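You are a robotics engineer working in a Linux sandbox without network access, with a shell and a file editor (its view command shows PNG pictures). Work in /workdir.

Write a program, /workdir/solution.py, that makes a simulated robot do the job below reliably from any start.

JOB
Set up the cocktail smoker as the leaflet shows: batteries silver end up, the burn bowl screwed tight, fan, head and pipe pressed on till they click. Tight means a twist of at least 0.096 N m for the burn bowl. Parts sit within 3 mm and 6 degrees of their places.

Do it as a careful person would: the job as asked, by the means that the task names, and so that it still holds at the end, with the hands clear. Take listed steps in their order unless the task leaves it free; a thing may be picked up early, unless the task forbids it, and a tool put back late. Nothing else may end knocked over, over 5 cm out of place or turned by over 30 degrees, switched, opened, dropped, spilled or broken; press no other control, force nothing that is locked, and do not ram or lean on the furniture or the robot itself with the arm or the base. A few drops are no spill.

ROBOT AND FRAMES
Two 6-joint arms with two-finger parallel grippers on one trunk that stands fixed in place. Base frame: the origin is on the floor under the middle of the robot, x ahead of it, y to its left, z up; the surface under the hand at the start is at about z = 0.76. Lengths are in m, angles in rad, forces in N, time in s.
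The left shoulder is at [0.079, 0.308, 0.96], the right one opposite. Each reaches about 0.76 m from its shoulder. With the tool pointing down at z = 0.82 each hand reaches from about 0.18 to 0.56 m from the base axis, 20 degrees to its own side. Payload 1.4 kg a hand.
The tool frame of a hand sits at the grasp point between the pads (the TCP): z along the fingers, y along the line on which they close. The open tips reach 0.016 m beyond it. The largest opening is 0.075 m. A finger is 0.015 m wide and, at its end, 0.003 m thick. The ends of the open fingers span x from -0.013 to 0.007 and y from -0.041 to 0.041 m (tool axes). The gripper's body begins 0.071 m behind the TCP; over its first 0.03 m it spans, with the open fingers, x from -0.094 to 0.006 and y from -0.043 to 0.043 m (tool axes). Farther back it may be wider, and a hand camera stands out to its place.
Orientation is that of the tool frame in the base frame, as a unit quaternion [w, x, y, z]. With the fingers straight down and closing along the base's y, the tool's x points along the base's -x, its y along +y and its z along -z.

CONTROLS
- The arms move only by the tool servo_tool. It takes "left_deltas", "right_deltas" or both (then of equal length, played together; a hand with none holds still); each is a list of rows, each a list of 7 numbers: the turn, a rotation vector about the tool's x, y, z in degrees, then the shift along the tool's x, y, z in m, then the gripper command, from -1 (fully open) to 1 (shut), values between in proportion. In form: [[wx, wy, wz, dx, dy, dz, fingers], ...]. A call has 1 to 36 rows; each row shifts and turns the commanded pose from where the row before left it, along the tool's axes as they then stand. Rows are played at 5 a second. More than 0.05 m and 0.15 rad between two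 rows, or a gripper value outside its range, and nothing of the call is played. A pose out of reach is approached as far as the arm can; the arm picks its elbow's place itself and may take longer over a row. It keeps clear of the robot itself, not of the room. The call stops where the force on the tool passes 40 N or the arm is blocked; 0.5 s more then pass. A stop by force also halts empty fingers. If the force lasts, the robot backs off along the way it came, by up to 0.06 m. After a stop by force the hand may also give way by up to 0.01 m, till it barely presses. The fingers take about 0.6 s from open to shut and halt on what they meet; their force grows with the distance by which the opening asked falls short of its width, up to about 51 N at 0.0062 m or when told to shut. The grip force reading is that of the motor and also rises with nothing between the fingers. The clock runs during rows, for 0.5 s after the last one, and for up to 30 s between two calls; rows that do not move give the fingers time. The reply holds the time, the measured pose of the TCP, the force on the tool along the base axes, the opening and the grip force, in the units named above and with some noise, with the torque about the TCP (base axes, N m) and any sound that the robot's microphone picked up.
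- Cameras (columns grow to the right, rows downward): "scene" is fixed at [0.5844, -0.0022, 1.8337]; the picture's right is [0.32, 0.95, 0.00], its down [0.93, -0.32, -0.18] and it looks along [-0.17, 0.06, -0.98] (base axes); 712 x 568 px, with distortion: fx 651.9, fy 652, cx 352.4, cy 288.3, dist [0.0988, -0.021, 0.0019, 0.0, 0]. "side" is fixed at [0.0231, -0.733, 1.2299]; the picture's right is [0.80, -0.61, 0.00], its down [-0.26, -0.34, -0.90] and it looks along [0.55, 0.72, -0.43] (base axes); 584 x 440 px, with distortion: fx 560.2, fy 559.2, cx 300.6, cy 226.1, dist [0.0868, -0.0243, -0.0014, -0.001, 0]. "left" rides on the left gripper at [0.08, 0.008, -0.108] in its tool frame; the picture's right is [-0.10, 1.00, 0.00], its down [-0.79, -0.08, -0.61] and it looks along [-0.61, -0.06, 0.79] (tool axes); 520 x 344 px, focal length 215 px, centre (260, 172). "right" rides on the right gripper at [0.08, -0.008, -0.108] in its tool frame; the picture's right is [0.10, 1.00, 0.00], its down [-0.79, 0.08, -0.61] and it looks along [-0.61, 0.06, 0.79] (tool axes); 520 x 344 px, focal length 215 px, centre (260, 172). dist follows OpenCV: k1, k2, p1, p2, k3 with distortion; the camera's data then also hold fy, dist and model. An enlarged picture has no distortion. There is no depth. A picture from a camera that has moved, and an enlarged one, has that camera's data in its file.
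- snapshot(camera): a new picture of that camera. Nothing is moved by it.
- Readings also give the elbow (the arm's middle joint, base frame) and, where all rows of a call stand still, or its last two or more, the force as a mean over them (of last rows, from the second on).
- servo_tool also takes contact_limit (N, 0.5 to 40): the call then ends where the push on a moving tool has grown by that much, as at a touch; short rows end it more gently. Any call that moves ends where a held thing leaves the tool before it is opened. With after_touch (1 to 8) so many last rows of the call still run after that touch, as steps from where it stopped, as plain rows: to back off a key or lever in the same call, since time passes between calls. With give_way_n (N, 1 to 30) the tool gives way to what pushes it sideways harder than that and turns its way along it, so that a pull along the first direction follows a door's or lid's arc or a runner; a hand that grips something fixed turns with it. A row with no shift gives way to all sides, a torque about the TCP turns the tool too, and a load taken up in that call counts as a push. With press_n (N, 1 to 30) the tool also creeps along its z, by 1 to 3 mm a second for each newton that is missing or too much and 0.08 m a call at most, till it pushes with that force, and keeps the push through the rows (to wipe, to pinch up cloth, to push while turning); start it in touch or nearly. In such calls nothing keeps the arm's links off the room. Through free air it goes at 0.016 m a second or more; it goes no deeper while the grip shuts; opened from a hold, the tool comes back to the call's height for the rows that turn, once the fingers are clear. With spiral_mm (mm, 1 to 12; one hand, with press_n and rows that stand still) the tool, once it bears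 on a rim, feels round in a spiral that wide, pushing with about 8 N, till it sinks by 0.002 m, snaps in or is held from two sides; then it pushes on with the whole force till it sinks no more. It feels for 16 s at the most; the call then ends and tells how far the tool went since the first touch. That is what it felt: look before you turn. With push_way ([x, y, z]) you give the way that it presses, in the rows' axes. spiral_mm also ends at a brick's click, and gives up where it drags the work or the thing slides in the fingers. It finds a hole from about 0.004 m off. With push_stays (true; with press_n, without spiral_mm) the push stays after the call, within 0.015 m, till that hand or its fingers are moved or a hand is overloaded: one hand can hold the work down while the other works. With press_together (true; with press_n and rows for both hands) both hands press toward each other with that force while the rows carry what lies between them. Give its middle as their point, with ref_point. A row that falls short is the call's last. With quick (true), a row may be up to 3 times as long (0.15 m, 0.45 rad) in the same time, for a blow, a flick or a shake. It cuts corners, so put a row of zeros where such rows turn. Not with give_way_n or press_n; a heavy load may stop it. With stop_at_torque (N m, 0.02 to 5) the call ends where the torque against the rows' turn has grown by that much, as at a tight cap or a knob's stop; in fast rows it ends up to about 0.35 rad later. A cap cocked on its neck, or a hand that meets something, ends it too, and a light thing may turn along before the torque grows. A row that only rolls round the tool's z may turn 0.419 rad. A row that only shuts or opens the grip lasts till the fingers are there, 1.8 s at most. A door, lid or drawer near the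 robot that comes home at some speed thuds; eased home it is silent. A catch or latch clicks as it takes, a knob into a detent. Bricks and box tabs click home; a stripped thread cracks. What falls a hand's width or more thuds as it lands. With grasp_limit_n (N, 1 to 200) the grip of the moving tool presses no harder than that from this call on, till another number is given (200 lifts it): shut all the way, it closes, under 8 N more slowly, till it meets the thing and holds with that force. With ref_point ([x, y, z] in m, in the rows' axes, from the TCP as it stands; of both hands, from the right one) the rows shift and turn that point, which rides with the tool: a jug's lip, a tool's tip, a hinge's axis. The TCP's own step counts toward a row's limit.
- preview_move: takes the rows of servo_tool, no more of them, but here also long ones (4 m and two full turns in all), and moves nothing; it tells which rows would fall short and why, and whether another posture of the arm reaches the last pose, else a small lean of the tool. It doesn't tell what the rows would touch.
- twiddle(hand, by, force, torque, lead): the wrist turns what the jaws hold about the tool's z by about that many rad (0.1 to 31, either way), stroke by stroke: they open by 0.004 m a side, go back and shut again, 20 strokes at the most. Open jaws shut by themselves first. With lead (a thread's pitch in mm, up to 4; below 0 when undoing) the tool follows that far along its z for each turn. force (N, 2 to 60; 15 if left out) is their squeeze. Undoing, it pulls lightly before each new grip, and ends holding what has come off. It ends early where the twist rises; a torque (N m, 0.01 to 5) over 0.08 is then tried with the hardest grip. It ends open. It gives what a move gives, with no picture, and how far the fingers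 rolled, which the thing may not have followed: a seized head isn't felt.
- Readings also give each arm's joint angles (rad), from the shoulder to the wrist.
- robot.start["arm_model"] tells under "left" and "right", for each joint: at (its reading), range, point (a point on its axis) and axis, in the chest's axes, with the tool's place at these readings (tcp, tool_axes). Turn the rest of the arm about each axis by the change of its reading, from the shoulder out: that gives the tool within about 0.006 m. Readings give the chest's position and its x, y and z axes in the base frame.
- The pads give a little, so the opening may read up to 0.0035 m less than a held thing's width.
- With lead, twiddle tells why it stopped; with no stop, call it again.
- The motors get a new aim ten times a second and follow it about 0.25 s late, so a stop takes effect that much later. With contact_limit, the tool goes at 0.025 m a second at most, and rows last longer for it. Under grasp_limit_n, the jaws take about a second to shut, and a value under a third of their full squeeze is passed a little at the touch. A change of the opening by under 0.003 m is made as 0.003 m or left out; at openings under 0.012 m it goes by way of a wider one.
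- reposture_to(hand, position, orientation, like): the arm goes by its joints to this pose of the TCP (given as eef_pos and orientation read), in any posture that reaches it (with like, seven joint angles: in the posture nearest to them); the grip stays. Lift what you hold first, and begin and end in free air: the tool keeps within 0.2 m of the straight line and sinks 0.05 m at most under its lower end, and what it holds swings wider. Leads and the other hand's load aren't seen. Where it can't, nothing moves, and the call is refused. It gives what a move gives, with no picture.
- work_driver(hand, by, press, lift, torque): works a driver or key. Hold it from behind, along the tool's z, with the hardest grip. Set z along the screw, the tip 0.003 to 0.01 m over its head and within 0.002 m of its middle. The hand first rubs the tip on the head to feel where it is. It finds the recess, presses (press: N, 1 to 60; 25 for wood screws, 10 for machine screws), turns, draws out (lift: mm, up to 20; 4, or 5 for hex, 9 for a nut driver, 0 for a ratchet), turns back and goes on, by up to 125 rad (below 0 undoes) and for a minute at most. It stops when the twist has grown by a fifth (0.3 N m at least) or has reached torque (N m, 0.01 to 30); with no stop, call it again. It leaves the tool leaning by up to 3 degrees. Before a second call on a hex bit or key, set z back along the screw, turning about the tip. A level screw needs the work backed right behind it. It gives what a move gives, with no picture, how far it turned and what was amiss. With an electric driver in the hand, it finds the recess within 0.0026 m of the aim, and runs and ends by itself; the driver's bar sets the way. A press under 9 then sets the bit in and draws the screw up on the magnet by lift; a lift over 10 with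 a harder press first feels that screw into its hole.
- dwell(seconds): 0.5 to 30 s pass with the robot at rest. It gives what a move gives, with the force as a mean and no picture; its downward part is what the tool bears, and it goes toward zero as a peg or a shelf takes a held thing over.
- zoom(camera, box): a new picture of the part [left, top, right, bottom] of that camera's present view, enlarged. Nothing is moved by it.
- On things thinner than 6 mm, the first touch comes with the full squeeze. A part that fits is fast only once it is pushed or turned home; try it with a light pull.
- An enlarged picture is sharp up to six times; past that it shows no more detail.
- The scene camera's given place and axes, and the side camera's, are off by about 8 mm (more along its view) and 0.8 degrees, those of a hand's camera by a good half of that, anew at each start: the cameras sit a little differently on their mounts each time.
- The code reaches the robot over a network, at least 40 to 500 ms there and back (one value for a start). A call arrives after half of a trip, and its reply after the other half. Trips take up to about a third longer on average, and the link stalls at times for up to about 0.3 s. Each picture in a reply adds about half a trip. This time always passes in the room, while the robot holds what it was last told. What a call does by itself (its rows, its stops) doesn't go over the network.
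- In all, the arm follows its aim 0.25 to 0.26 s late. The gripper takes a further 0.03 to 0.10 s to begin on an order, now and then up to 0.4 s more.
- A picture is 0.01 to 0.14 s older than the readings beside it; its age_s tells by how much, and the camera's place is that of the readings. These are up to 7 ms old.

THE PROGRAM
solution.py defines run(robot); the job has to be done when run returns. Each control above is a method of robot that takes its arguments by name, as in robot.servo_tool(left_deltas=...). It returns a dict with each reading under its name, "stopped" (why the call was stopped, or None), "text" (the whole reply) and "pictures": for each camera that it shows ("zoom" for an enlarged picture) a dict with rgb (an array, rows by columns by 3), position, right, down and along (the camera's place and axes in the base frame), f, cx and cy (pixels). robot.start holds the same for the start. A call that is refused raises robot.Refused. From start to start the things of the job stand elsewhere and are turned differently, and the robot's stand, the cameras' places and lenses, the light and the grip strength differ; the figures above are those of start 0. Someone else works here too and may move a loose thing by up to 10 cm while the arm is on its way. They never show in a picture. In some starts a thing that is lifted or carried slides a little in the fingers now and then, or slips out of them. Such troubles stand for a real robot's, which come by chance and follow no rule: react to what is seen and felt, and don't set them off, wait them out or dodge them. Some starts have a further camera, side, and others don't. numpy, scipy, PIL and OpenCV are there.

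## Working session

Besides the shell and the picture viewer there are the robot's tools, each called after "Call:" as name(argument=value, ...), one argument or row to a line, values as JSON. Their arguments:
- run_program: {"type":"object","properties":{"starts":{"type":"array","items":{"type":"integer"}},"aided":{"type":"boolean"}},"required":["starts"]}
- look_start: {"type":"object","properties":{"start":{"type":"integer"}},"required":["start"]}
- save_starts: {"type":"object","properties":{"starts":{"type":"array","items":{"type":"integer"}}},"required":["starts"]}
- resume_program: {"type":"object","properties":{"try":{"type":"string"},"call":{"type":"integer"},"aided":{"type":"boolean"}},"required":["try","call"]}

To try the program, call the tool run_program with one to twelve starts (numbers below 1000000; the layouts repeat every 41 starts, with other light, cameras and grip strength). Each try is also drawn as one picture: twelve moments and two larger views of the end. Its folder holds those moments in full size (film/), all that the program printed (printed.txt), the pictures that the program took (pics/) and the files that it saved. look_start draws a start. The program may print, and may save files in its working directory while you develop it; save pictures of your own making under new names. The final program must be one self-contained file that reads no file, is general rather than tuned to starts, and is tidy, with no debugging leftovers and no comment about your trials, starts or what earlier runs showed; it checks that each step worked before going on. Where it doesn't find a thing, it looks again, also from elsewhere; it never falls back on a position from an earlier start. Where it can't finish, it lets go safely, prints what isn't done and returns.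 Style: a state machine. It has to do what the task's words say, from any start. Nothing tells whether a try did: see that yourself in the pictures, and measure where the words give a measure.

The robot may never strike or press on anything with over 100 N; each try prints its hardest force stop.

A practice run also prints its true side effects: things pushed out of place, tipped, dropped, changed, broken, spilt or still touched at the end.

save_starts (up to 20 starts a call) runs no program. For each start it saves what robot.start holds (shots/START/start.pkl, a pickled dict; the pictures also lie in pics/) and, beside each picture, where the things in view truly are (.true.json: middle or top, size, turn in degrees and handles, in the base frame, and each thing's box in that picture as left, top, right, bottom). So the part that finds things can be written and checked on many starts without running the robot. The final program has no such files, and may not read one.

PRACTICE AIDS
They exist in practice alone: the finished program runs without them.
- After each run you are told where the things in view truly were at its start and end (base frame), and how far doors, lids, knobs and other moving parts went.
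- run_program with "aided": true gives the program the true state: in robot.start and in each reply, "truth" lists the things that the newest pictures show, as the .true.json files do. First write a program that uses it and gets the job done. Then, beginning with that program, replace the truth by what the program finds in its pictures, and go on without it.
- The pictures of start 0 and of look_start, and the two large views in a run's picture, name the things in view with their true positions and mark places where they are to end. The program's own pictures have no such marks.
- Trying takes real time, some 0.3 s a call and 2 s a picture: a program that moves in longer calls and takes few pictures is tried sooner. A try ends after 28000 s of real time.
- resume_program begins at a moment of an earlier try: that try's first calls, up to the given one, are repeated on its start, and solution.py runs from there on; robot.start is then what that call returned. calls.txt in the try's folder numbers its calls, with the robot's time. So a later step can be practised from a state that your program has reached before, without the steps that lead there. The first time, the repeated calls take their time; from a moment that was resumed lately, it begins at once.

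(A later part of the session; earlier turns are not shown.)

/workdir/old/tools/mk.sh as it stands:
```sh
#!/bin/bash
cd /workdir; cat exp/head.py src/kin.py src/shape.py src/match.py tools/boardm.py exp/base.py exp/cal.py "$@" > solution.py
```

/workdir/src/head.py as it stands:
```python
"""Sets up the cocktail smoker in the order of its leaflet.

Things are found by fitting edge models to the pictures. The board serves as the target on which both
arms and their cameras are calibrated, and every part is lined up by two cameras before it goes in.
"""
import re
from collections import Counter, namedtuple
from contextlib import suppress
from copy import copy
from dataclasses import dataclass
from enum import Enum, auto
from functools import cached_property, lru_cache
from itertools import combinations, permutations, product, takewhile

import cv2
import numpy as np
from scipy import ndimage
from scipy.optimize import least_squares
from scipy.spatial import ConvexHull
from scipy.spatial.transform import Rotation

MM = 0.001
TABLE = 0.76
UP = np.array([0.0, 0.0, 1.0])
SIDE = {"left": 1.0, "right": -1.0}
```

```bash
cd /workdir && ls && cat src/ORDER && wc -l src/*.py && cat tools/mk.sh && cat exp/dev.py
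```

```text
exp
old
pics
runs
shots
solution.py
src
start0
tmp
tools
head geom kin shape things match arm room sight plan job
   194 src/arm.py
    97 src/geom.py
    25 src/head.py
   588 src/job.py
    65 src/kin.py
   188 src/match.py
   187 src/plan.py
   110 src/room.py
   207 src/shape.py
   240 src/sight.py
   244 src/things.py
  2145 total
#!/bin/bash
cd /workdir; cat $(for f in $(cat src/ORDER); do echo src/$f.py; done) "$@" > solution.py; python -c "exec(open('solution.py').read().replace(\"open('log.txt'\",\"open('/dev/null'\"))"


import pickle, time, traceback
np.set_printoptions(precision=2, suppress=True, linewidth=200)
LOG = open('log.txt', 'w')
def say(*a,**k):
    print(*a, file=LOG, flush=True,**k)
NAMES={'oak pellet':'pellet','rocks glass':'glass','ice ball':'ice','smoke dome':'dome','fan wheel':'fan','smoker head':'head','burn bowl':'bowl','smoke pipe':'pipe','ice mould':'mould','smoker board':'board'}
def true_poses(truth):
    out={};nb=0
    for t in truth or []:
        n=NAMES.get(t['name'])
        if t['name']=='battery': n=('first battery','second battery')[nb];nb+=1
        if n is None or 'centre' not in t: continue
        out[n]=pose(rz(np.radians(t['yaw'])),[*t['centre'][:2],t['foot_top_z'][0]])
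    return out
def fmt(x): return '[%.1f %.1f %.1f deg | %.1f %.1f %.1f mm]'%(*np.degrees(x[:3]),*(x[3:]*1e3))
def spy(cls,name,after):
    f=getattr(cls,name)
    def g(*a,**k):
        r=f(*a,**k);after(r,*a,**k);return r
    setattr(cls,name,g)
spy(Sight,'fit_board',lambda r,s,arm,reach:(r.support<.6 or VERBOSE or reach>.1) and say('  board',arm.hand,reach,'%.2f'%r.support,r.count,fmt(untwist(inv(s.room.places['board'])@r.pose)),'sd',np.sqrt(np.diag(r.cov)[3:])*1e3))
spy(Sight,'fit_fingers',lambda r,s,arm,v:say('  fingers',arm.hand,'%.2f'%r.support,r.count,fmt(untwist(arm.given_mount@r.pose)),'sd',fmt(np.sqrt(np.diag(r.cov)))))
VIEWS=[]
def keep(tag,views,**k):
    VIEWS.append(dict(tag=tag,views=[dict(rgb=np.uint8(v.rgb.clip(0,255)),f=v.f,cx=v.centre[0]+.5,cy=v.centre[1]+.5,camera=v.camera.copy(),blockers=[(next((n for n,x in SHAPES.items() if x is s),None) or round(2*s.bulk[0][:,1].min()),T) for s,T in v.blockers]) for v in views],**k))
def save(): pickle.dump(VIEWS,open('views.pkl','wb'))
VERBOSE=0
J=None
def on_locate(r,s,views,name,T,*a):
    T=T[0]
    keep(name+' '+STATE,views,fits=[(name,r.pose)])
    say('  locate',name,'%.2f'%r.support,r.count,'moved',fmt(untwist(inv(T)@r.pose)),*(('goal',fmt(untwist(inv(J.goal)@r.pose))) if STATE not in('approach','hand_over') else ()),len(views))
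spy(Sight,'locate',on_locate)
def on_play(r,a,aims,**k):
    R=a.link.readings
    known=('stops so far','t:','left_','right_','left joints allow','right joints allow','chest','truth')
    extra=[l for l in R['text'].splitlines() if not l.startswith(known)]
    if extra or not r: say('   !!',a.hand,R['stopped'],extra)
    if J and J.todo and J.part.base in J.places:
        print(a.link.robot.calls,STATE,a.hand,len(aims),'part',fmt(untwist(inv(J.goal)@a.tool@a.hold)) if a.load else '','lag',((np.array(aims[-1])+a.offsets-a.joints)*1e3).round(),'way',a.way.astype(int),'sag',(a.sag*1e3).round(),'F',a.read('force'),'M',a.read('moment'),'w %.1f'%a.width,file=TRACE,flush=True)
    if STATE in LOUD and J and a is J.arm:
        P=inv(J.goal)@a.tool@a.hold
        say('    play',fmt(untwist(P)),'F',np.array(R.get(a.hand+'_mean force',a.read('force'))),'M',a.read('moment'),'w %.1f'%a.width)
LOUD=('insert','press','screw');TRACE=open('log.txt'.replace('log','trace'),'w') if LOG.name!='/dev/null' else LOG
spy(Arm,'play',on_play)
spy(Arm,'settle',lambda r,a,T,point=np.zeros(3),within=0:say('  settle',r,(apply(a.tool,point)-apply(T,point))*1e3))
spy(Arm,'grip',lambda r,a,*x:say('  grip',x,'%.1f'%a.width,a.read('grip_force')))
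def ht(T): return '-' if T is None else '(%.0f %.0f)'%(np.degrees(np.arctan2(T[1,2],T[0,2])),np.degrees(np.arccos(-T[2,2])))
def on_plan(p,*a): say('  plan',p.arm and (p.arm.hand,'%.1f'%p.cost,ht(p.pick),ht(p.put)),p.taker and ('relay',p.grip[:3,3]*1e3,ht(p.meeting@p.grip)))
spy(Planner,'best',on_plan)
spy(Sight,'spot',lambda r,s,view,shape,search,sh:say('  spot',search,'%.2f'%r.support,r.count,r.pose[:3,3]*1e3,'%.0f'%np.degrees(yaw_of(r.pose))))
spy(Sight,'overview',lambda r,s,eye,n:(setattr(r,'blockers',list(s.room.bodies().values())),keep('overview '+eye.name,[r],fits=[],places=dict(s.room.places))))
spy(Job,'set_board',lambda r,j,B:say('  set board',B[:3,3]*1e3,'%.1f'%np.degrees(yaw_of(B))))
def only(j):
    if ONLY:
        keepers=[n for n in PARTS if n in ONLY or n not in j.untouched]
        for n in list(PARTS):
            if n not in keepers: del PARTS[n]
        j.todo=[n for n in ONLY]
spy(Job,'calibrate',lambda r,j:only(j))
STATE=''
def wrap_state(n):
    f=getattr(Job,n)
    def g(j):
        global STATE,J
        STATE,J=n,j
        if n in CKPT: checkpoint(j,n)
        if n!='choose': say('==',n,j.todo[:1],'t',j.link.readings['t'],'real %.0f'%(time.time()-T0),'call',j.link.robot.calls)
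        return f(j)
    setattr(Job,n,g)
for st in State:
    if hasattr(Job,st.name.lower()): wrap_state(st.name.lower())
T0=time.time()
_run=run
CKPT=('approach','press','carry','hand_over','find','poke','lost','finish','check','put_down')
RESUME=None;ONLY=None
class Proxy:
    def __init__(s,robot): s.robot,s.start,s.calls,s.Refused=robot,robot.start,0,robot.Refused
    def __getattr__(s,n):
        def f(**k):
            s.calls+=1
            return getattr(s.robot,n)(**k)
        return f
def plain(x,j):
    if isinstance(x,Counter): return ('@cnt',{k.name:v for k,v in x.items()})
    if isinstance(x,Arm): return ('@arm',x.hand)
    if isinstance(x,tuple) and hasattr(x,'_fields'): return ('@nt',type(x).__name__,[plain(v,j) for v in x])
    return x
def unplain(x,j):
    if isinstance(x,tuple) and len(x) and isinstance(x[0],str):
        if x[0]=='@cnt': return Counter({State[k]:v for k,v in x[1].items()})
        if x[0]=='@arm': return j.arms[x[1]]
        if x[0]=='@nt': return globals()[x[1]](*[unplain(v,j) for v in x[2]])
    return x
def checkpoint(j,n):
    start={k:v for k,v in j.link.robot.start.items() if k!='pictures'}
    start['pictures']={c:{k:(v.shape if k=='rgb' else v) for k,v in p.items()} for c,p in j.link.robot.start['pictures'].items()}
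    pickle.dump(dict(state=n,heard=j.link.heard,calls=j.link.robot.calls,start=start,readings={k:v for k,v in j.link.readings.items() if k!='pictures'},
      arms={h:{k:v for k,v in a.__dict__.items() if k!='link'} for h,a in j.arms.items()},places=j.places,scene=j.sight.scene.mount,
      job={k:plain(v,j) for k,v in j.__dict__.items() if k not in('link','arms','room','sight','places')}),open('ck_%d.pkl'%j.link.robot.calls,'wb'))
def resumed(robot):
    import base64,zlib
    c=pickle.loads(zlib.decompress(base64.b64decode(RESUME)))
    for p in c['start']['pictures'].values(): p['rgb']=np.zeros(p['rgb'],np.uint8)
    robot.start,robot.calls=c['start'],c['calls']
    j=Job(robot);j.link.readings=c['readings']
    for h,a in j.arms.items(): a.__dict__.update(c['arms'][h])
    j.places.update(c['places']);j.sight.scene.mount=c['scene']
    if 'head' not in c['job']['todo'] and 'head' not in c['job']['untouched']: j.sight.landmark=HEADED_BOARD
    for a in j.arms.values(): a.bare=getattr(a,'bare',a.sag);a.aimed=c['arms'][a.hand].get('aimed',ik(a.hand,a.command))
    j.__dict__.update({k:unplain(v,j) for k,v in c['job'].items() if k!='clicked'});j.link.heard=c.get('heard','')
    return j,State[c['state'].upper()]
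def main(robot):
    if RESUME:
        j,state=resumed(robot)
        only(j)
        for n in list(PARTS):
            if n not in j.todo and n in j.untouched: del PARTS[n]
        j.visits[state]-=1;j.run(state)
    else:
        j=Job(robot)
        j.run()
def run(robot):
    try: main(Proxy(robot))
    except Exception: say(traceback.format_exc());raise
    finally:
        save()
        if J and 'board' in J.places: say('end',*(n+fmt(untwist(inv(J.places['board'])@T)) for n,T in J.places.items() if n in PARTS and n not in J.todo),'board',J.places.get('board',np.eye(4))[:3,3]*1e3,sep='\n  ')
```

```bash
cd /workdir && cat src/job.py
```

```text
# ---------------------------------------------------------------- the job

TWIST = 0.16    # N m at which the bowl counts as tight, with room over the 0.096 that is asked for
HARDEST = 34    # N, short of the force that stops the arm


class State(Enum):
    CHOOSE = auto()
    FIND = auto()
    CALIBRATE = auto()
    APPROACH = auto()
    GRASP = auto()
    HAND_OVER = auto()
    CARRY = auto()
    ALIGN = auto()
    INSERT = auto()
    PRESS = auto()
    THREAD = auto()
    SCREW = auto()
    TIGHTEN = auto()
    RECENTRE = auto()
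    RELEASE = auto()
    CHECK = auto()
    POKE = auto()
    LOST = auto()
    BACK_OFF = auto()
    SWAP = auto()
    PUT_DOWN = auto()
    GIVE_UP = auto()
    FINISH = auto()
    DONE = auto()


PATIENCE = {State.CHOOSE: 40, State.SCREW: 40, State.FIND: 8}    # visits to a state for one part


class Job:
    """The state machine. Each state is the method of its name, which returns the next state."""

    def __init__(self, robot):
        self.link = Link(robot)
        self.arms = {hand: Arm(self.link, hand) for hand in SIDE}
        self.room = Room(self.arms)
        self.sight = Sight(self.link, self.room)
        self.places = self.room.places
        self.todo, self.untouched = list(PARTS), {"board", *PARTS}
        self.arm, self.plan, self.arc, self.twists, self.calibrated = self.arms["right"], Plan(), (0, 0), 0, False
        self.visits, self.failed, self.misses, self.doubts = Counter(), [], [], {}

    def run(self, state=State.CHOOSE):
        while state is not State.DONE:
            self.visits[state] += 1
            if self.visits[state] > PATIENCE.get(state, 12):
                state = State.GIVE_UP
            elif self.arm.load and self.arm.width < self.part.width / 2 and state is not State.FINISH:
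                state = State.LOST
            try:
                state = getattr(self, state.name.lower())()
            except Slipped:
                state = State.LOST
            except (Blocked, self.link.robot.Refused):
                state = State.BACK_OFF

    # ------------------------------------------------------------ what is known of the part in hand

    @property
    def name(self):
        return self.todo[0]

    @property
    def part(self):
        return PARTS[self.name]

    @property
    def shape(self):
        return SHAPES[self.name]

    @property
    def other(self):
        return next(arm for arm in self.arms.values() if arm is not self.arm)

    @property
    def goal(self):
        return self.places[self.part.base] @ shift(*self.part.seat)

    @property
    def held(self):
        return self.arm.tool @ self.arm.hold

    @property
    def height(self):
        """How far the held part is over its seat, in millimetres."""
        return (self.held[2, 3] - self.goal[2, 3]) / MM

    @property
    def clicked(self):
        return self.link.heard.rfind("snap") > self.link.heard.rfind("pop")

    @property
    def missing(self):
        return [name for name in SEARCHES if name in ("board", *self.todo) and name not in (*self.places, self.arm.load)]

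    def layouts(self, name):
        """The ways in which a thing may stand or lie, each with the poses of all that goes with it."""
        if name not in self.untouched:
            return [{name: rest} for rest in (UPRIGHT, *TUMBLED.get(name, ()))]
        for holder, seats in HOLDERS.items():
            if name in seats:
                return [{holder: UPRIGHT, **{rider: at for rider, at in seats.items() if rider in self.untouched}}]
        return [{name: UPRIGHT}]

    def relocate(self, change):
        """Corrects the place of the part, and of all that goes with it."""
        self.places.update({name: change @ self.places[name] for name in self.layouts(self.name)[0]})

    def set_board(self, B):
        """Takes the board, with all that is on it, to stand at B."""
        self.places["board"] = pose(rz(yaw_of(B)), [*B[:2, 3], TABLE])
        self.places.setdefault("leaflet", self.places["board"])
        for name, part in PARTS.items():
            if name not in self.todo:
                self.places[name] = self.places[part.base] @ shift(*part.seat) @ shift(0, 0, -part.fall)

    def follow_board(self):
        """Takes the board's place from the working hand's camera, else from the other. Tells whether either sees it."""
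        for arm in (self.arm, self.other):
            if self.sight.board_for(arm) is not None:
                self.set_board(self.sight.board_for(arm))
                return True
        return False

    def tool_for(self, P):
        """Tool pose that puts the held part at P; a round part may be turned in any way."""
        if not self.part.keyed:
            R = self.plan.put[:3, :3] @ self.arm.hold[:3, :3]
            P = pose(R if self.name == "ice" else rot(np.cross(R[:, 2], P[:3, 2])) @ R, P[:3, 3])
        return P @ inv(self.arm.hold)

    def rise(self, T, P):
        """How far the tool at T has to draw back for its tips to pass over the part at P."""
        return apply(P, self.shape.points)[:, 2].max() - apply(T, TIP)[2] + 0.012

    def pivoted(self, *degrees):
        """The held part's pose, and its poses had it turned between the pads by each of these angles either way."""
        tool, axes = self.arm.tool, [self.arm.tool[:3, 1]] + [self.held[:3, 0]] * (self.name == "pipe")
        return [self.held] + [turned(self.held, rot(axis * way * angle), apply(tool, PAD))
                              for angle, way, axis in product(np.radians(degrees), (1, -1), axes)]

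    def showing(self, T, P):
        """How much of the part at P the working hand's camera would see from the tool pose T."""
        view = self.sight.prospect(self.arm, T, (hand_shape(round(self.arm.opening)), T))
        return view.share(self.shape, P) if self.arm.slack(ik(self.arm.hand, T)) > 0.05 else 0

    def sighted(self, arm, guesses, reach, slack):
        """Where this hand's camera has the part, or None."""
        view = self.sight.look(arm, apply(guesses[0], self.shape.points), reach)
        lies = self.name in self.places and not upright(guesses[0])
        fit = self.sight.locate([view.matte() if lies and self.name == "pipe" else view], self.name, guesses, reach, slack, lies)
        return fit.pose if fit.support > 0.45 else None

    def measure(self, *searches):
        """Where both hands' cameras have the part with respect to the board, or None.

        Each search is a list of guesses and a reach; they are made in turn until one fits well.
        """
        P, least = None, 0.42
        for guesses, reach in searches:
            fit = self.sight.locate(self.sight.views_of(self.name, guesses[0], reach), self.name, guesses, reach, 2)
            if fit.support > least:
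                P, least = fit.pose, fit.support + 0.06
            if fit.support > 0.57:
                break
        return P

    def offset(self):
        """Where the held part's foot is, in millimetres from its seat."""
        P = self.measure(([self.held], 0.004))
        return (inv(self.goal) @ (self.held if P is None else P))[:3, 3] / MM

    # ------------------------------------------------------------ moves that several states make

    def close_on(self, arm, T, P, deeper=0.0):
        """Brings the open fingers to the tool pose T and shuts them on the part at P. Tells whether they hold it.

        They go on by deeper, unless they meet the table first.
        """
        arm.glide(backed(T, 0.004), 0.3)
        arm.settle(backed(T, 0.004), PAD, 1.5 * MM)
        arm.glide(backed(T, -deeper), 0.1)
        if gap(arm.tool, T)[0] > 0.0045 + deeper:
            return False
        arm.hold = inv(arm.tool) @ P
        arm.grip(0, self.part.squeeze)
        if -4 < arm.width - self.part.width < 2:
            return True
        arm.grip(self.part.width + 14)
        return False

    def let_go(self, P, by):
        """Opens the fingers by so many millimetres and draws them up off the part, which stays at P."""
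        arm, self.places[self.name] = self.arm, P
        arm.unload()
        arm.grip(self.part.width + by)
        if arm.width < arm.opening - 1.5:
            arm.grip(arm.width - 3)
        arm.glide(backed(arm.tool, self.rise(arm.tool, P)), 0.25)

    def bear_down(self, T, point, most):
        """Presses ever harder with a point of the tool until the part is home, as it is with the tool at T."""
        arm, force, start = self.arm, 0, self.arm.aimed
        give = arm.give(arm.joints, self.goal[:3, :3] @ [self.part.slant, 0, -1], point)
        while force < most and arm.play(start + np.outer(np.minimum(force + np.array([1, 2, 3, 4, 4, 4]), most), give)):
            force = min(force + 4, most)
            x, y, z = (arm.tool - T)[:3, 3] / MM
            home = self.clicked and "pop" not in self.link.heard if self.part.clicks else force > 4 and z < -0.1 * force
            if home or np.hypot(x, y) > 12:
                break
        arm.play(start + np.outer(np.linspace(0.8 * force, 0, int(force) // 4 + 2), give))
        arm.glide(moved(arm.tool, 0.002 * UP), 0.1)

    def round_bowl(self, start, end, height=0.5):
        """Joint angles that swing the hand round the bowl's axis from one angle to another."""
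        T, angles = self.tool_for(self.goal @ shift(0, 0, height)), np.linspace(start, end, int(abs(end - start) / 0.08) + 2)
        return [ik(self.arm.hand, turned(T, rz(angle), self.goal[:3, 3])) for angle in angles]

    def regrip(self, angle, squeeze):
        """Opens the fingers, swings them round the bowl and shuts them again. Tells whether they hold it."""
        arm = self.arm
        arm.grip(self.part.width + 10)
        path = self.round_bowl(yaw_of(arm.tool @ inv(self.tool_for(self.goal))), angle)
        if gap(arm.tool, fk(arm.hand, path[0]))[0] > 0.008:
            return False
        arm.follow([arm.joints, *path], 1.3)
        arm.grip(0, squeeze)
        return abs(arm.width - self.part.width) < 2.5

    # ------------------------------------------------------------ states

    def choose(self):
        if not self.todo:
            return State.FINISH
        if "board" in self.missing or self.calibrated and self.name in self.missing:
            return State.FIND
        if not self.calibrated:
            return State.CALIBRATE
        if not self.arm.load:
            return State.APPROACH
        if self.plan.taker is self.other:
            return State.HAND_OVER
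        if self.plan.put is None:
            return State.SWAP if self.plan.taker else State.PUT_DOWN
        return State.CARRY

    def find(self):
        """Looks for all that is missing or doubtful, from one place after another, asking less of each later view."""
        shunned = [p for p, q in combinations(self.misses, 2) if np.linalg.norm(p - q) < 0.02]
        for count, view in enumerate(self.sight.overviews(self.arm)):
            for name in SEARCHES:
                if name in (*self.missing, *self.doubts):
                    self.doubts[name] = self.sight.survey(view, self.layouts(name), shunned, self.doubts.get(name, 0))
                if self.doubts.pop("board", 0):
                    self.set_board(self.places["board"])
            self.doubts = {name: margin for name, margin in self.doubts.items() if 0 < margin < 0.25 - 0.04 * count}
            if not (self.missing or self.doubts) or not self.calibrated and "board" in self.places:
                return State.CHOOSE
        hopeless = {"board", self.name} & set(self.missing) and not self.misses
        self.misses = []
        return State.GIVE_UP if hopeless else State.CHOOSE

    def calibrate(self):
        for arm in self.arms.values():
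            if not self.sight.calibrate(arm):
                self.places.clear()
                self.doubts.clear()
                return State.CHOOSE
            self.room.park(arm)
        self.calibrated = True
        return State.FIND if self.missing or self.doubts else State.CHOOSE

    def approach(self):
        """Plans the grips, and finds the part exactly on the way down to it."""
        self.plan = Planner(self.room, self.name, self.goal, self.failed).best()
        P, pick = self.places[self.name], self.plan.pick
        if self.plan.cost == np.inf:
            return State.LOST
        self.arm = arm = self.plan.arm
        if gap(self.other.tool, pick)[0] < 0.25:
            self.room.park(self.other)
        arm.opening, turns = min(self.part.width + 18, OPEN), self.part.keyed or abs(P[2, 2]) < 0.7
        starts = [backed(pick, self.rise(pick, P) + up) for up in (0.025, 0.055, 0.085, 0.115)]
        self.room.travel(arm, max(starts, key=lambda T: min(self.showing(T, P), 0.6)))
        for reach in (0.02, 0.005):
            middle = apply(P, self.shape.middle)
            swapped = P @ pose(rz(np.pi)) if self.part.keyed else turned(P, rz(np.pi), middle)
            guesses = [P, swapped] if turns and reach > 0.01 else [P]
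            seen = self.sighted(arm, guesses, reach, 0.7 if self.name in self.untouched else 4)
            if seen is None or abs(apply(seen, self.shape.middle)[2] - middle[2]) > 0.013:
                self.failed.append(pick)
                return State.LOST
            if gap(seen, swapped)[1] < 1:
                self.relocate(swapped @ inv(P))
                return State.APPROACH
            yaw, slide = yaw_of(seen @ inv(P)), apply(seen, self.shape.middle) - middle
            change = moved(turned(UPRIGHT, rz(yaw * turns), middle), slide)
            self.relocate(change)
            self.places[self.name] = P = moved(turned(P, rz(yaw), middle), slide)
            pick = change @ pick
            if reach > 0.01:
                arm.glide(backed(pick, self.rise(pick, P)), 0.5)
            if self.showing(arm.tool, P) < 0.45:
                break
        self.plan = self.plan._replace(pick=pick)
        return State.GRASP

    def grasp(self):
        arm, P = self.arm, self.places[self.name]
        self.untouched.discard(self.name)
        if not self.close_on(arm, self.plan.pick, P, 0 if upright(P) else 0.004):
            self.failed.append(self.plan.pick)
            arm.glide(backed(arm.tool, self.rise(arm.tool, P)), 0.3)
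            return State.APPROACH
        arm.load, arm.bare = self.name, arm.sag
        del self.places[self.name]
        T = moved(arm.tool, 0.03 * UP)
        arm.glide(T, 0.25)
        arm.weigh(T)
        return State.CHOOSE

    def hand_over(self):
        """Holds the part out, and has the other hand find it and take it."""
        giver, taker, G, again = self.arm, self.plan.taker, self.plan.grip, self.visits[State.HAND_OVER] % 2 == 0
        self.room.park(taker)
        self.room.travel(giver, self.plan.meeting @ inv(giver.hold))
        taker.opening, guesses = self.part.width + 14, self.pivoted(*(7, 16, 28, 40)[:4 if again else 2])
        for reach, back in ((0.035, 45) if again else (0.02, 60), (0.006, 30)):
            self.room.travel(taker, guesses[0] @ G @ shift(0, 0, -back), 0.015)
            guesses = [self.sighted(taker, guesses, reach, 3)]
            if guesses[0] is None:
                return State.PUT_DOWN if again else State.HAND_OVER
        P = guesses[0]
        giver.hold = inv(giver.tool) @ P
        if not self.close_on(taker, P @ G, P):
            taker.glide(taker.tool @ shift(0, 0, -40), 0.3)
            return State.HAND_OVER
        giver.unload()
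        self.arm, taker.load, taker.bare = taker, self.name, taker.sag
        giver.grip(self.part.width + 14)
        giver.glide(giver.tool @ shift(0, 0, -50), 0.3)
        return State.CHOOSE

    def carry(self):
        """Puts the free hand where its camera sees the part's place from the side, and brings the part over it."""
        watcher, part = self.other, self.part
        tools = [self.tool_for(self.goal @ shift(0, 0, height)) for height in (part.sink + part.over, part.sink / 2)]
        T = self.sight.post(watcher, self.arm, tools, 0.15 if self.visits[State.CARRY] == 1 else -1)
        if T is None:
            self.room.park(watcher)
        elif gap(watcher.tool, T)[0] > 0.001 or watcher.opening < OPEN:
            watcher.opening = OPEN
            self.room.travel(watcher, T)
        self.room.travel(self.arm, tools[0])
        self.sight.boards.clear()
        return State.ALIGN

    def align(self):
        """Measures the held part against the board, and corrects until it hangs just over its entry.

        If it has met the entry's edge more than once, it is tried a little to one side after another.
        """
        arm, was = self.arm, self.places["board"]
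        if not self.follow_board():
            del self.places["board"]
            return State.FIND
        if gap(was, self.places["board"])[0] > 0.02:
            return State.CARRY
        tries = self.visits[State.INSERT]
        entry = self.goal @ shift(*rz(2.4 * tries) @ [np.clip(tries - 1, 0, 2) / 2, 0, self.part.sink + 7])
        for turn in range(5):
            P = self.measure(*[([self.held], 0.005), (self.pivoted(7), 0.01), (self.pivoted(16, 28), 0.02)][turn == 0:])
            if P is None:
                return State.CARRY if self.visits[State.CARRY] % 2 else State.PUT_DOWN
            arm.hold = inv(arm.tool) @ P
            T = self.tool_for(entry)
            if arm.slack(ik(arm.hand, T)) < 0.05:
                return State.SWAP if self.name == "pipe" else State.PUT_DOWN
            near = np.linalg.norm((P - entry)[:2, 3]) < (0.25 + 0.14 * self.part.play + 0.2 * turn) * MM
            if turn and near and gap(arm.tool, T)[1] < 0.01 * self.part.play:
                break
            if gap(arm.tool, T)[0] > 0.005:
                arm.glide(T, 0.3)
            if not arm.settle(T, arm.hold[:3, 3], 0.8 * MM):
                arm.glide(moved(T, 0.012 * UP), 0.3)
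        return State.INSERT

    def insert(self):
        """Lowers the part until it bears lightly, and lifts it again if it has met the entry's edge."""
        arm, part = self.arm, self.part
        arm.lower((self.height - max(part.sink - 6.5, 0)) * MM, 0.012, 0 if part.fall else 2)
        self.sight.boards.clear()
        if self.name == "bowl":
            return State.THREAD
        deep = part.sink > 10
        if part.sink and self.height > max(part.sink - (5 if deep else 2.5), 3):
            x, y, z = self.offset()
            if z > part.sink - 3 if deep else z > part.sink - 2 and np.hypot(x, y) > 0.4 * self.visits[State.INSERT]:
                arm.glide(moved(arm.tool, 0.012 * UP), 0.2)
                return State.ALIGN
        if part.sink > 6.5:
            arm.glide(self.tool_for(self.goal), 0.12)
        return State.PRESS if part.push else State.RELEASE

    def press(self):
        """Presses the held part home. The pipe, which fingertips would slide off, is set anew if it hasn't clicked."""
        self.bear_down(self.tool_for(self.goal), PAD, self.part.push)
        if self.name == "pipe" and not self.clicked and self.visits[State.PRESS] < 3:
            self.arm.glide(self.tool_for(self.goal @ shift(0, 0, self.part.sink + 12)), 0.12)
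            return State.ALIGN
        return State.RELEASE

    def thread(self):
        """Turns the bowl, bearing down lightly, so that its thread catches."""
        arm, gauge = self.arm, self.room.gauge(self.arm, self.part.width + 10)

        def free(angle):
            q = self.round_bowl(angle, angle)[0]
            return arm.slack(q) > 0.12 and gauge(fk(arm.hand, q)) > 0.003

        self.arc = [[0.2 * way, *takewhile(free, way * np.arange(0.3, 0.95, 0.1))][-1] for way in (1, -1)]
        arm.follow([arm.joints, *self.round_bowl(-0.1, self.arc[1], 5)], 0.6, force=2)
        if self.offset()[2] > 6.5:
            arm.follow(self.round_bowl(self.arc[1], 0, 8), 0.8)
            arm.glide(moved(arm.tool, 0.012 * UP), 0.2)
            return State.ALIGN
        self.places[self.name] = self.goal
        arm.unload()
        return State.SCREW

    def screw(self):
        """One long stroke, with a grip so light that it slips before the thread can strip."""
        if not self.regrip(self.arc[0], 18):
            return State.RECENTRE
        return State.SCREW if self.arm.follow(self.round_bowl(*self.arc), 1.1, stop_at_torque=0.1) else State.TIGHTEN

    def tighten(self):
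        """One short, firmer stroke. The bowl is tight once three in a row have met the twist."""
        angle = min(self.arc[0], 0.3)
        if not self.regrip(angle, 26):
            return State.RECENTRE
        self.arm.follow(self.round_bowl(angle, angle - 0.5), 0.8, stop_at_torque=TWIST)
        self.twists = self.twists + 1 if "torque" in (self.link.readings["stopped"] or "") else 0
        return (State.SCREW, State.TIGHTEN, State.TIGHTEN, State.RELEASE)[self.twists]

    def recentre(self):
        """Lifts the open fingers off the bowl and sets them round it anew."""
        arm, self.twists = self.arm, 0
        arm.grip(self.part.width + 18)
        arm.glide(moved(arm.tool, 0.025 * UP), 0.3)
        arm.glide(moved(self.tool_for(self.goal), 0.03 * UP), 0.6)
        self.follow_board()
        arm.glide(self.tool_for(self.goal), 0.3)
        return State.SCREW

    def release(self):
        self.let_go(self.goal, 4 if self.part.fall else 8)
        return State.CHECK

    def check(self):
        """Measures the part in its place. If it stands proud it is pressed again; if it is askew it is set anew."""
        part = self.part
        self.arm.grip(OPEN)
        self.sight.boards.clear()
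        seat = self.goal @ shift(0, 0, -part.fall)
        P = self.measure(([seat], 0.008))
        if P is None:
            askew = [seat @ shift(0, 0, part.sink) @ pose(rot(0.3 * axis)) for axis in (0 * UP, *circle(1, 6)[0])]
            P = seat if self.clicked else self.measure((askew, 0.02))
        if P is None:
            return State.LOST
        x, y, z = (inv(seat) @ P)[:3, 3] / MM
        askew = np.hypot(x, y) > part.play + 1 or P[2, 2] < np.cos(0.09) and self.name != "ice"
        if self.name == "bowl":
            if z > part.play:
                return State.RECENTRE
        elif not self.clicked and (askew or z > (part.sink + 0.5 if part.crown else part.play)):
            self.places[self.name] = P
            return State.APPROACH
        elif part.crown and (z > part.play or part.clicks and not self.clicked and self.visits[State.POKE] < 3):
            return State.POKE
        if self.name == "head":
            self.sight.landmark = HEADED_BOARD
        self.places[self.todo.pop(0)] = seat
        self.visits, self.failed, self.misses, self.link.heard = Counter(), [], [], ""
        return State.CHOOSE

    def poke(self):
        """Presses the part home with the tips of the shut fingers."""
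        arm, part = self.arm, self.part
        self.follow_board()
        self.places[self.name] = self.goal
        crown = apply(self.goal, np.array(part.crown) * MM)
        tilts = np.radians(np.arange(10, 56, 5))
        tools = np.array([pose(tool_axes(bearing(arm.hand, crown), tilt), crown) @ pose(p=-TIP) for tilt in tilts])
        T = tools[(strain(arm, tools, 0.02) + 5 * tilts).argmin()]
        arm.opening = 0.0
        self.room.travel(arm, moved(T, 0.03 * UP), 0.01)
        arm.glide(moved(T, 0.01 * UP), 0.3)
        arm.settle(moved(T, 0.01 * UP), TIP, MM)
        arm.lower(0.008, 0.012, 2)
        self.bear_down(T, TIP, HARDEST if part.push > 10 else 10)
        arm.glide(moved(arm.tool, 0.03 * UP), 0.3)
        return State.CHECK

    def lost(self):
        """The part isn't where it was thought to be, or has left the fingers."""
        arm, layout = self.arm, self.layouts(self.name)[0]
        if arm.load:
            arm.unload()
            arm.glide(moved(arm.tool, 0.03 * UP), 0.5)
        if self.name in self.places:
            self.misses.append(apply(self.places[self.name], self.shape.middle))
        if len(self.misses) > 1:
            self.untouched.discard(self.name)
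        for name in layout if self.name in self.untouched else [self.name]:
            self.places.pop(name, None)
        return State.FIND

    def back_off(self):
        """An arm was stopped on its way, so the things on the table are looked for anew, and other grips are tried."""
        for arm in self.arms.values():
            arm.glide(moved(arm.tool, 0.03 * UP + 0.03 * unit(shoulder(arm.hand) - arm.tool[:3, 3])), 0.4)
        if self.arm.load and self.visits[State.BACK_OFF] % 2 == 0:
            return State.PUT_DOWN
        if self.plan.arm:
            self.failed.append(self.plan.pick)
        for name in self.untouched & set(self.todo):
            for member in self.layouts(name)[0]:
                self.places.pop(member, None)
        return State.FIND

    def swap(self):
        """The part sits so in the fingers that this hand can't put it in place, so the other hand is to take it."""
        self.plan = Planner(self.room, self.name, self.goal, []).swapped(self.arm, self.other)
        return State.CHOOSE

    def put_down(self):
        """Sets the held part on a free spot of the table, from where it can be gripped afresh."""
        self.room.park(self.other)
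        arm, bodies, width = self.arm, self.room.bodies(self.arm).values(), round(self.part.width + 10)
        rests = [UPRIGHT] * (self.name != "pipe") + TUMBLED.get(self.name, [])
        radius = np.linalg.norm(self.shape.box[1, :2])
        spots, rim = corners(np.arange(0.36 + radius, 0.6, 0.03), np.arange(-0.36, 0.37, 0.04), [TABLE]), circle(radius, 12)[0]
        rooms = [min(self.room.clearance(np.vstack([rim, rim / 2]) + spot + 0.008 * UP, bodies), 0.045)
                 - 0.05 * np.linalg.norm(spot - arm.tool[:3, 3]) for spot in spots]
        spots = spots[np.argsort(rooms)[::-self.visits[State.PUT_DOWN]][:8]]
        places = np.array([pose(rz(yaw), spot) @ rest for spot, yaw, rest in product(spots, HEADINGS, rests)])
        drops = np.maximum(0.006 - headroom(hand_skin(width), places @ inv(arm.hold)), 0)
        tools = moved(places @ inv(arm.hold), drops[:, None] * UP)
        costs = strain(arm, tools, 0.03, self.room.gauge(arm, width)) + 300 * drops - 5 * places[:, 2, 2]
        best = costs.argmin()
        if costs[best] == np.inf:
            raise Blocked
        self.room.travel(arm, moved(tools[best], 0.02 * UP))
        arm.lower(arm.tool[2, 3] - tools[best, 2, 3], 0.02, 2)
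        self.let_go(places[best], 10)
        arm.glide(arm.tool @ shift(0, 0, -40), 0.25)
        return State.CHOOSE

    def give_up(self):
        if self.arm.load:
            with suppress(Slipped, Blocked, self.link.robot.Refused):
                self.put_down()
        return State.FINISH

    def finish(self):
        for arm in (self.arm, self.other):
            with suppress(Slipped, Blocked, self.link.robot.Refused):
                if not arm.load and arm.opening == 0:
                    arm.grip(arm.width + 10)
                    arm.glide(backed(arm.tool, 0.03), 0.3)
                self.room.park(arm)
        print("Not done: " + ", ".join(self.todo) if self.todo else "The smoker is set up.")
        return State.DONE


def run(robot):
    Job(robot).run()
```

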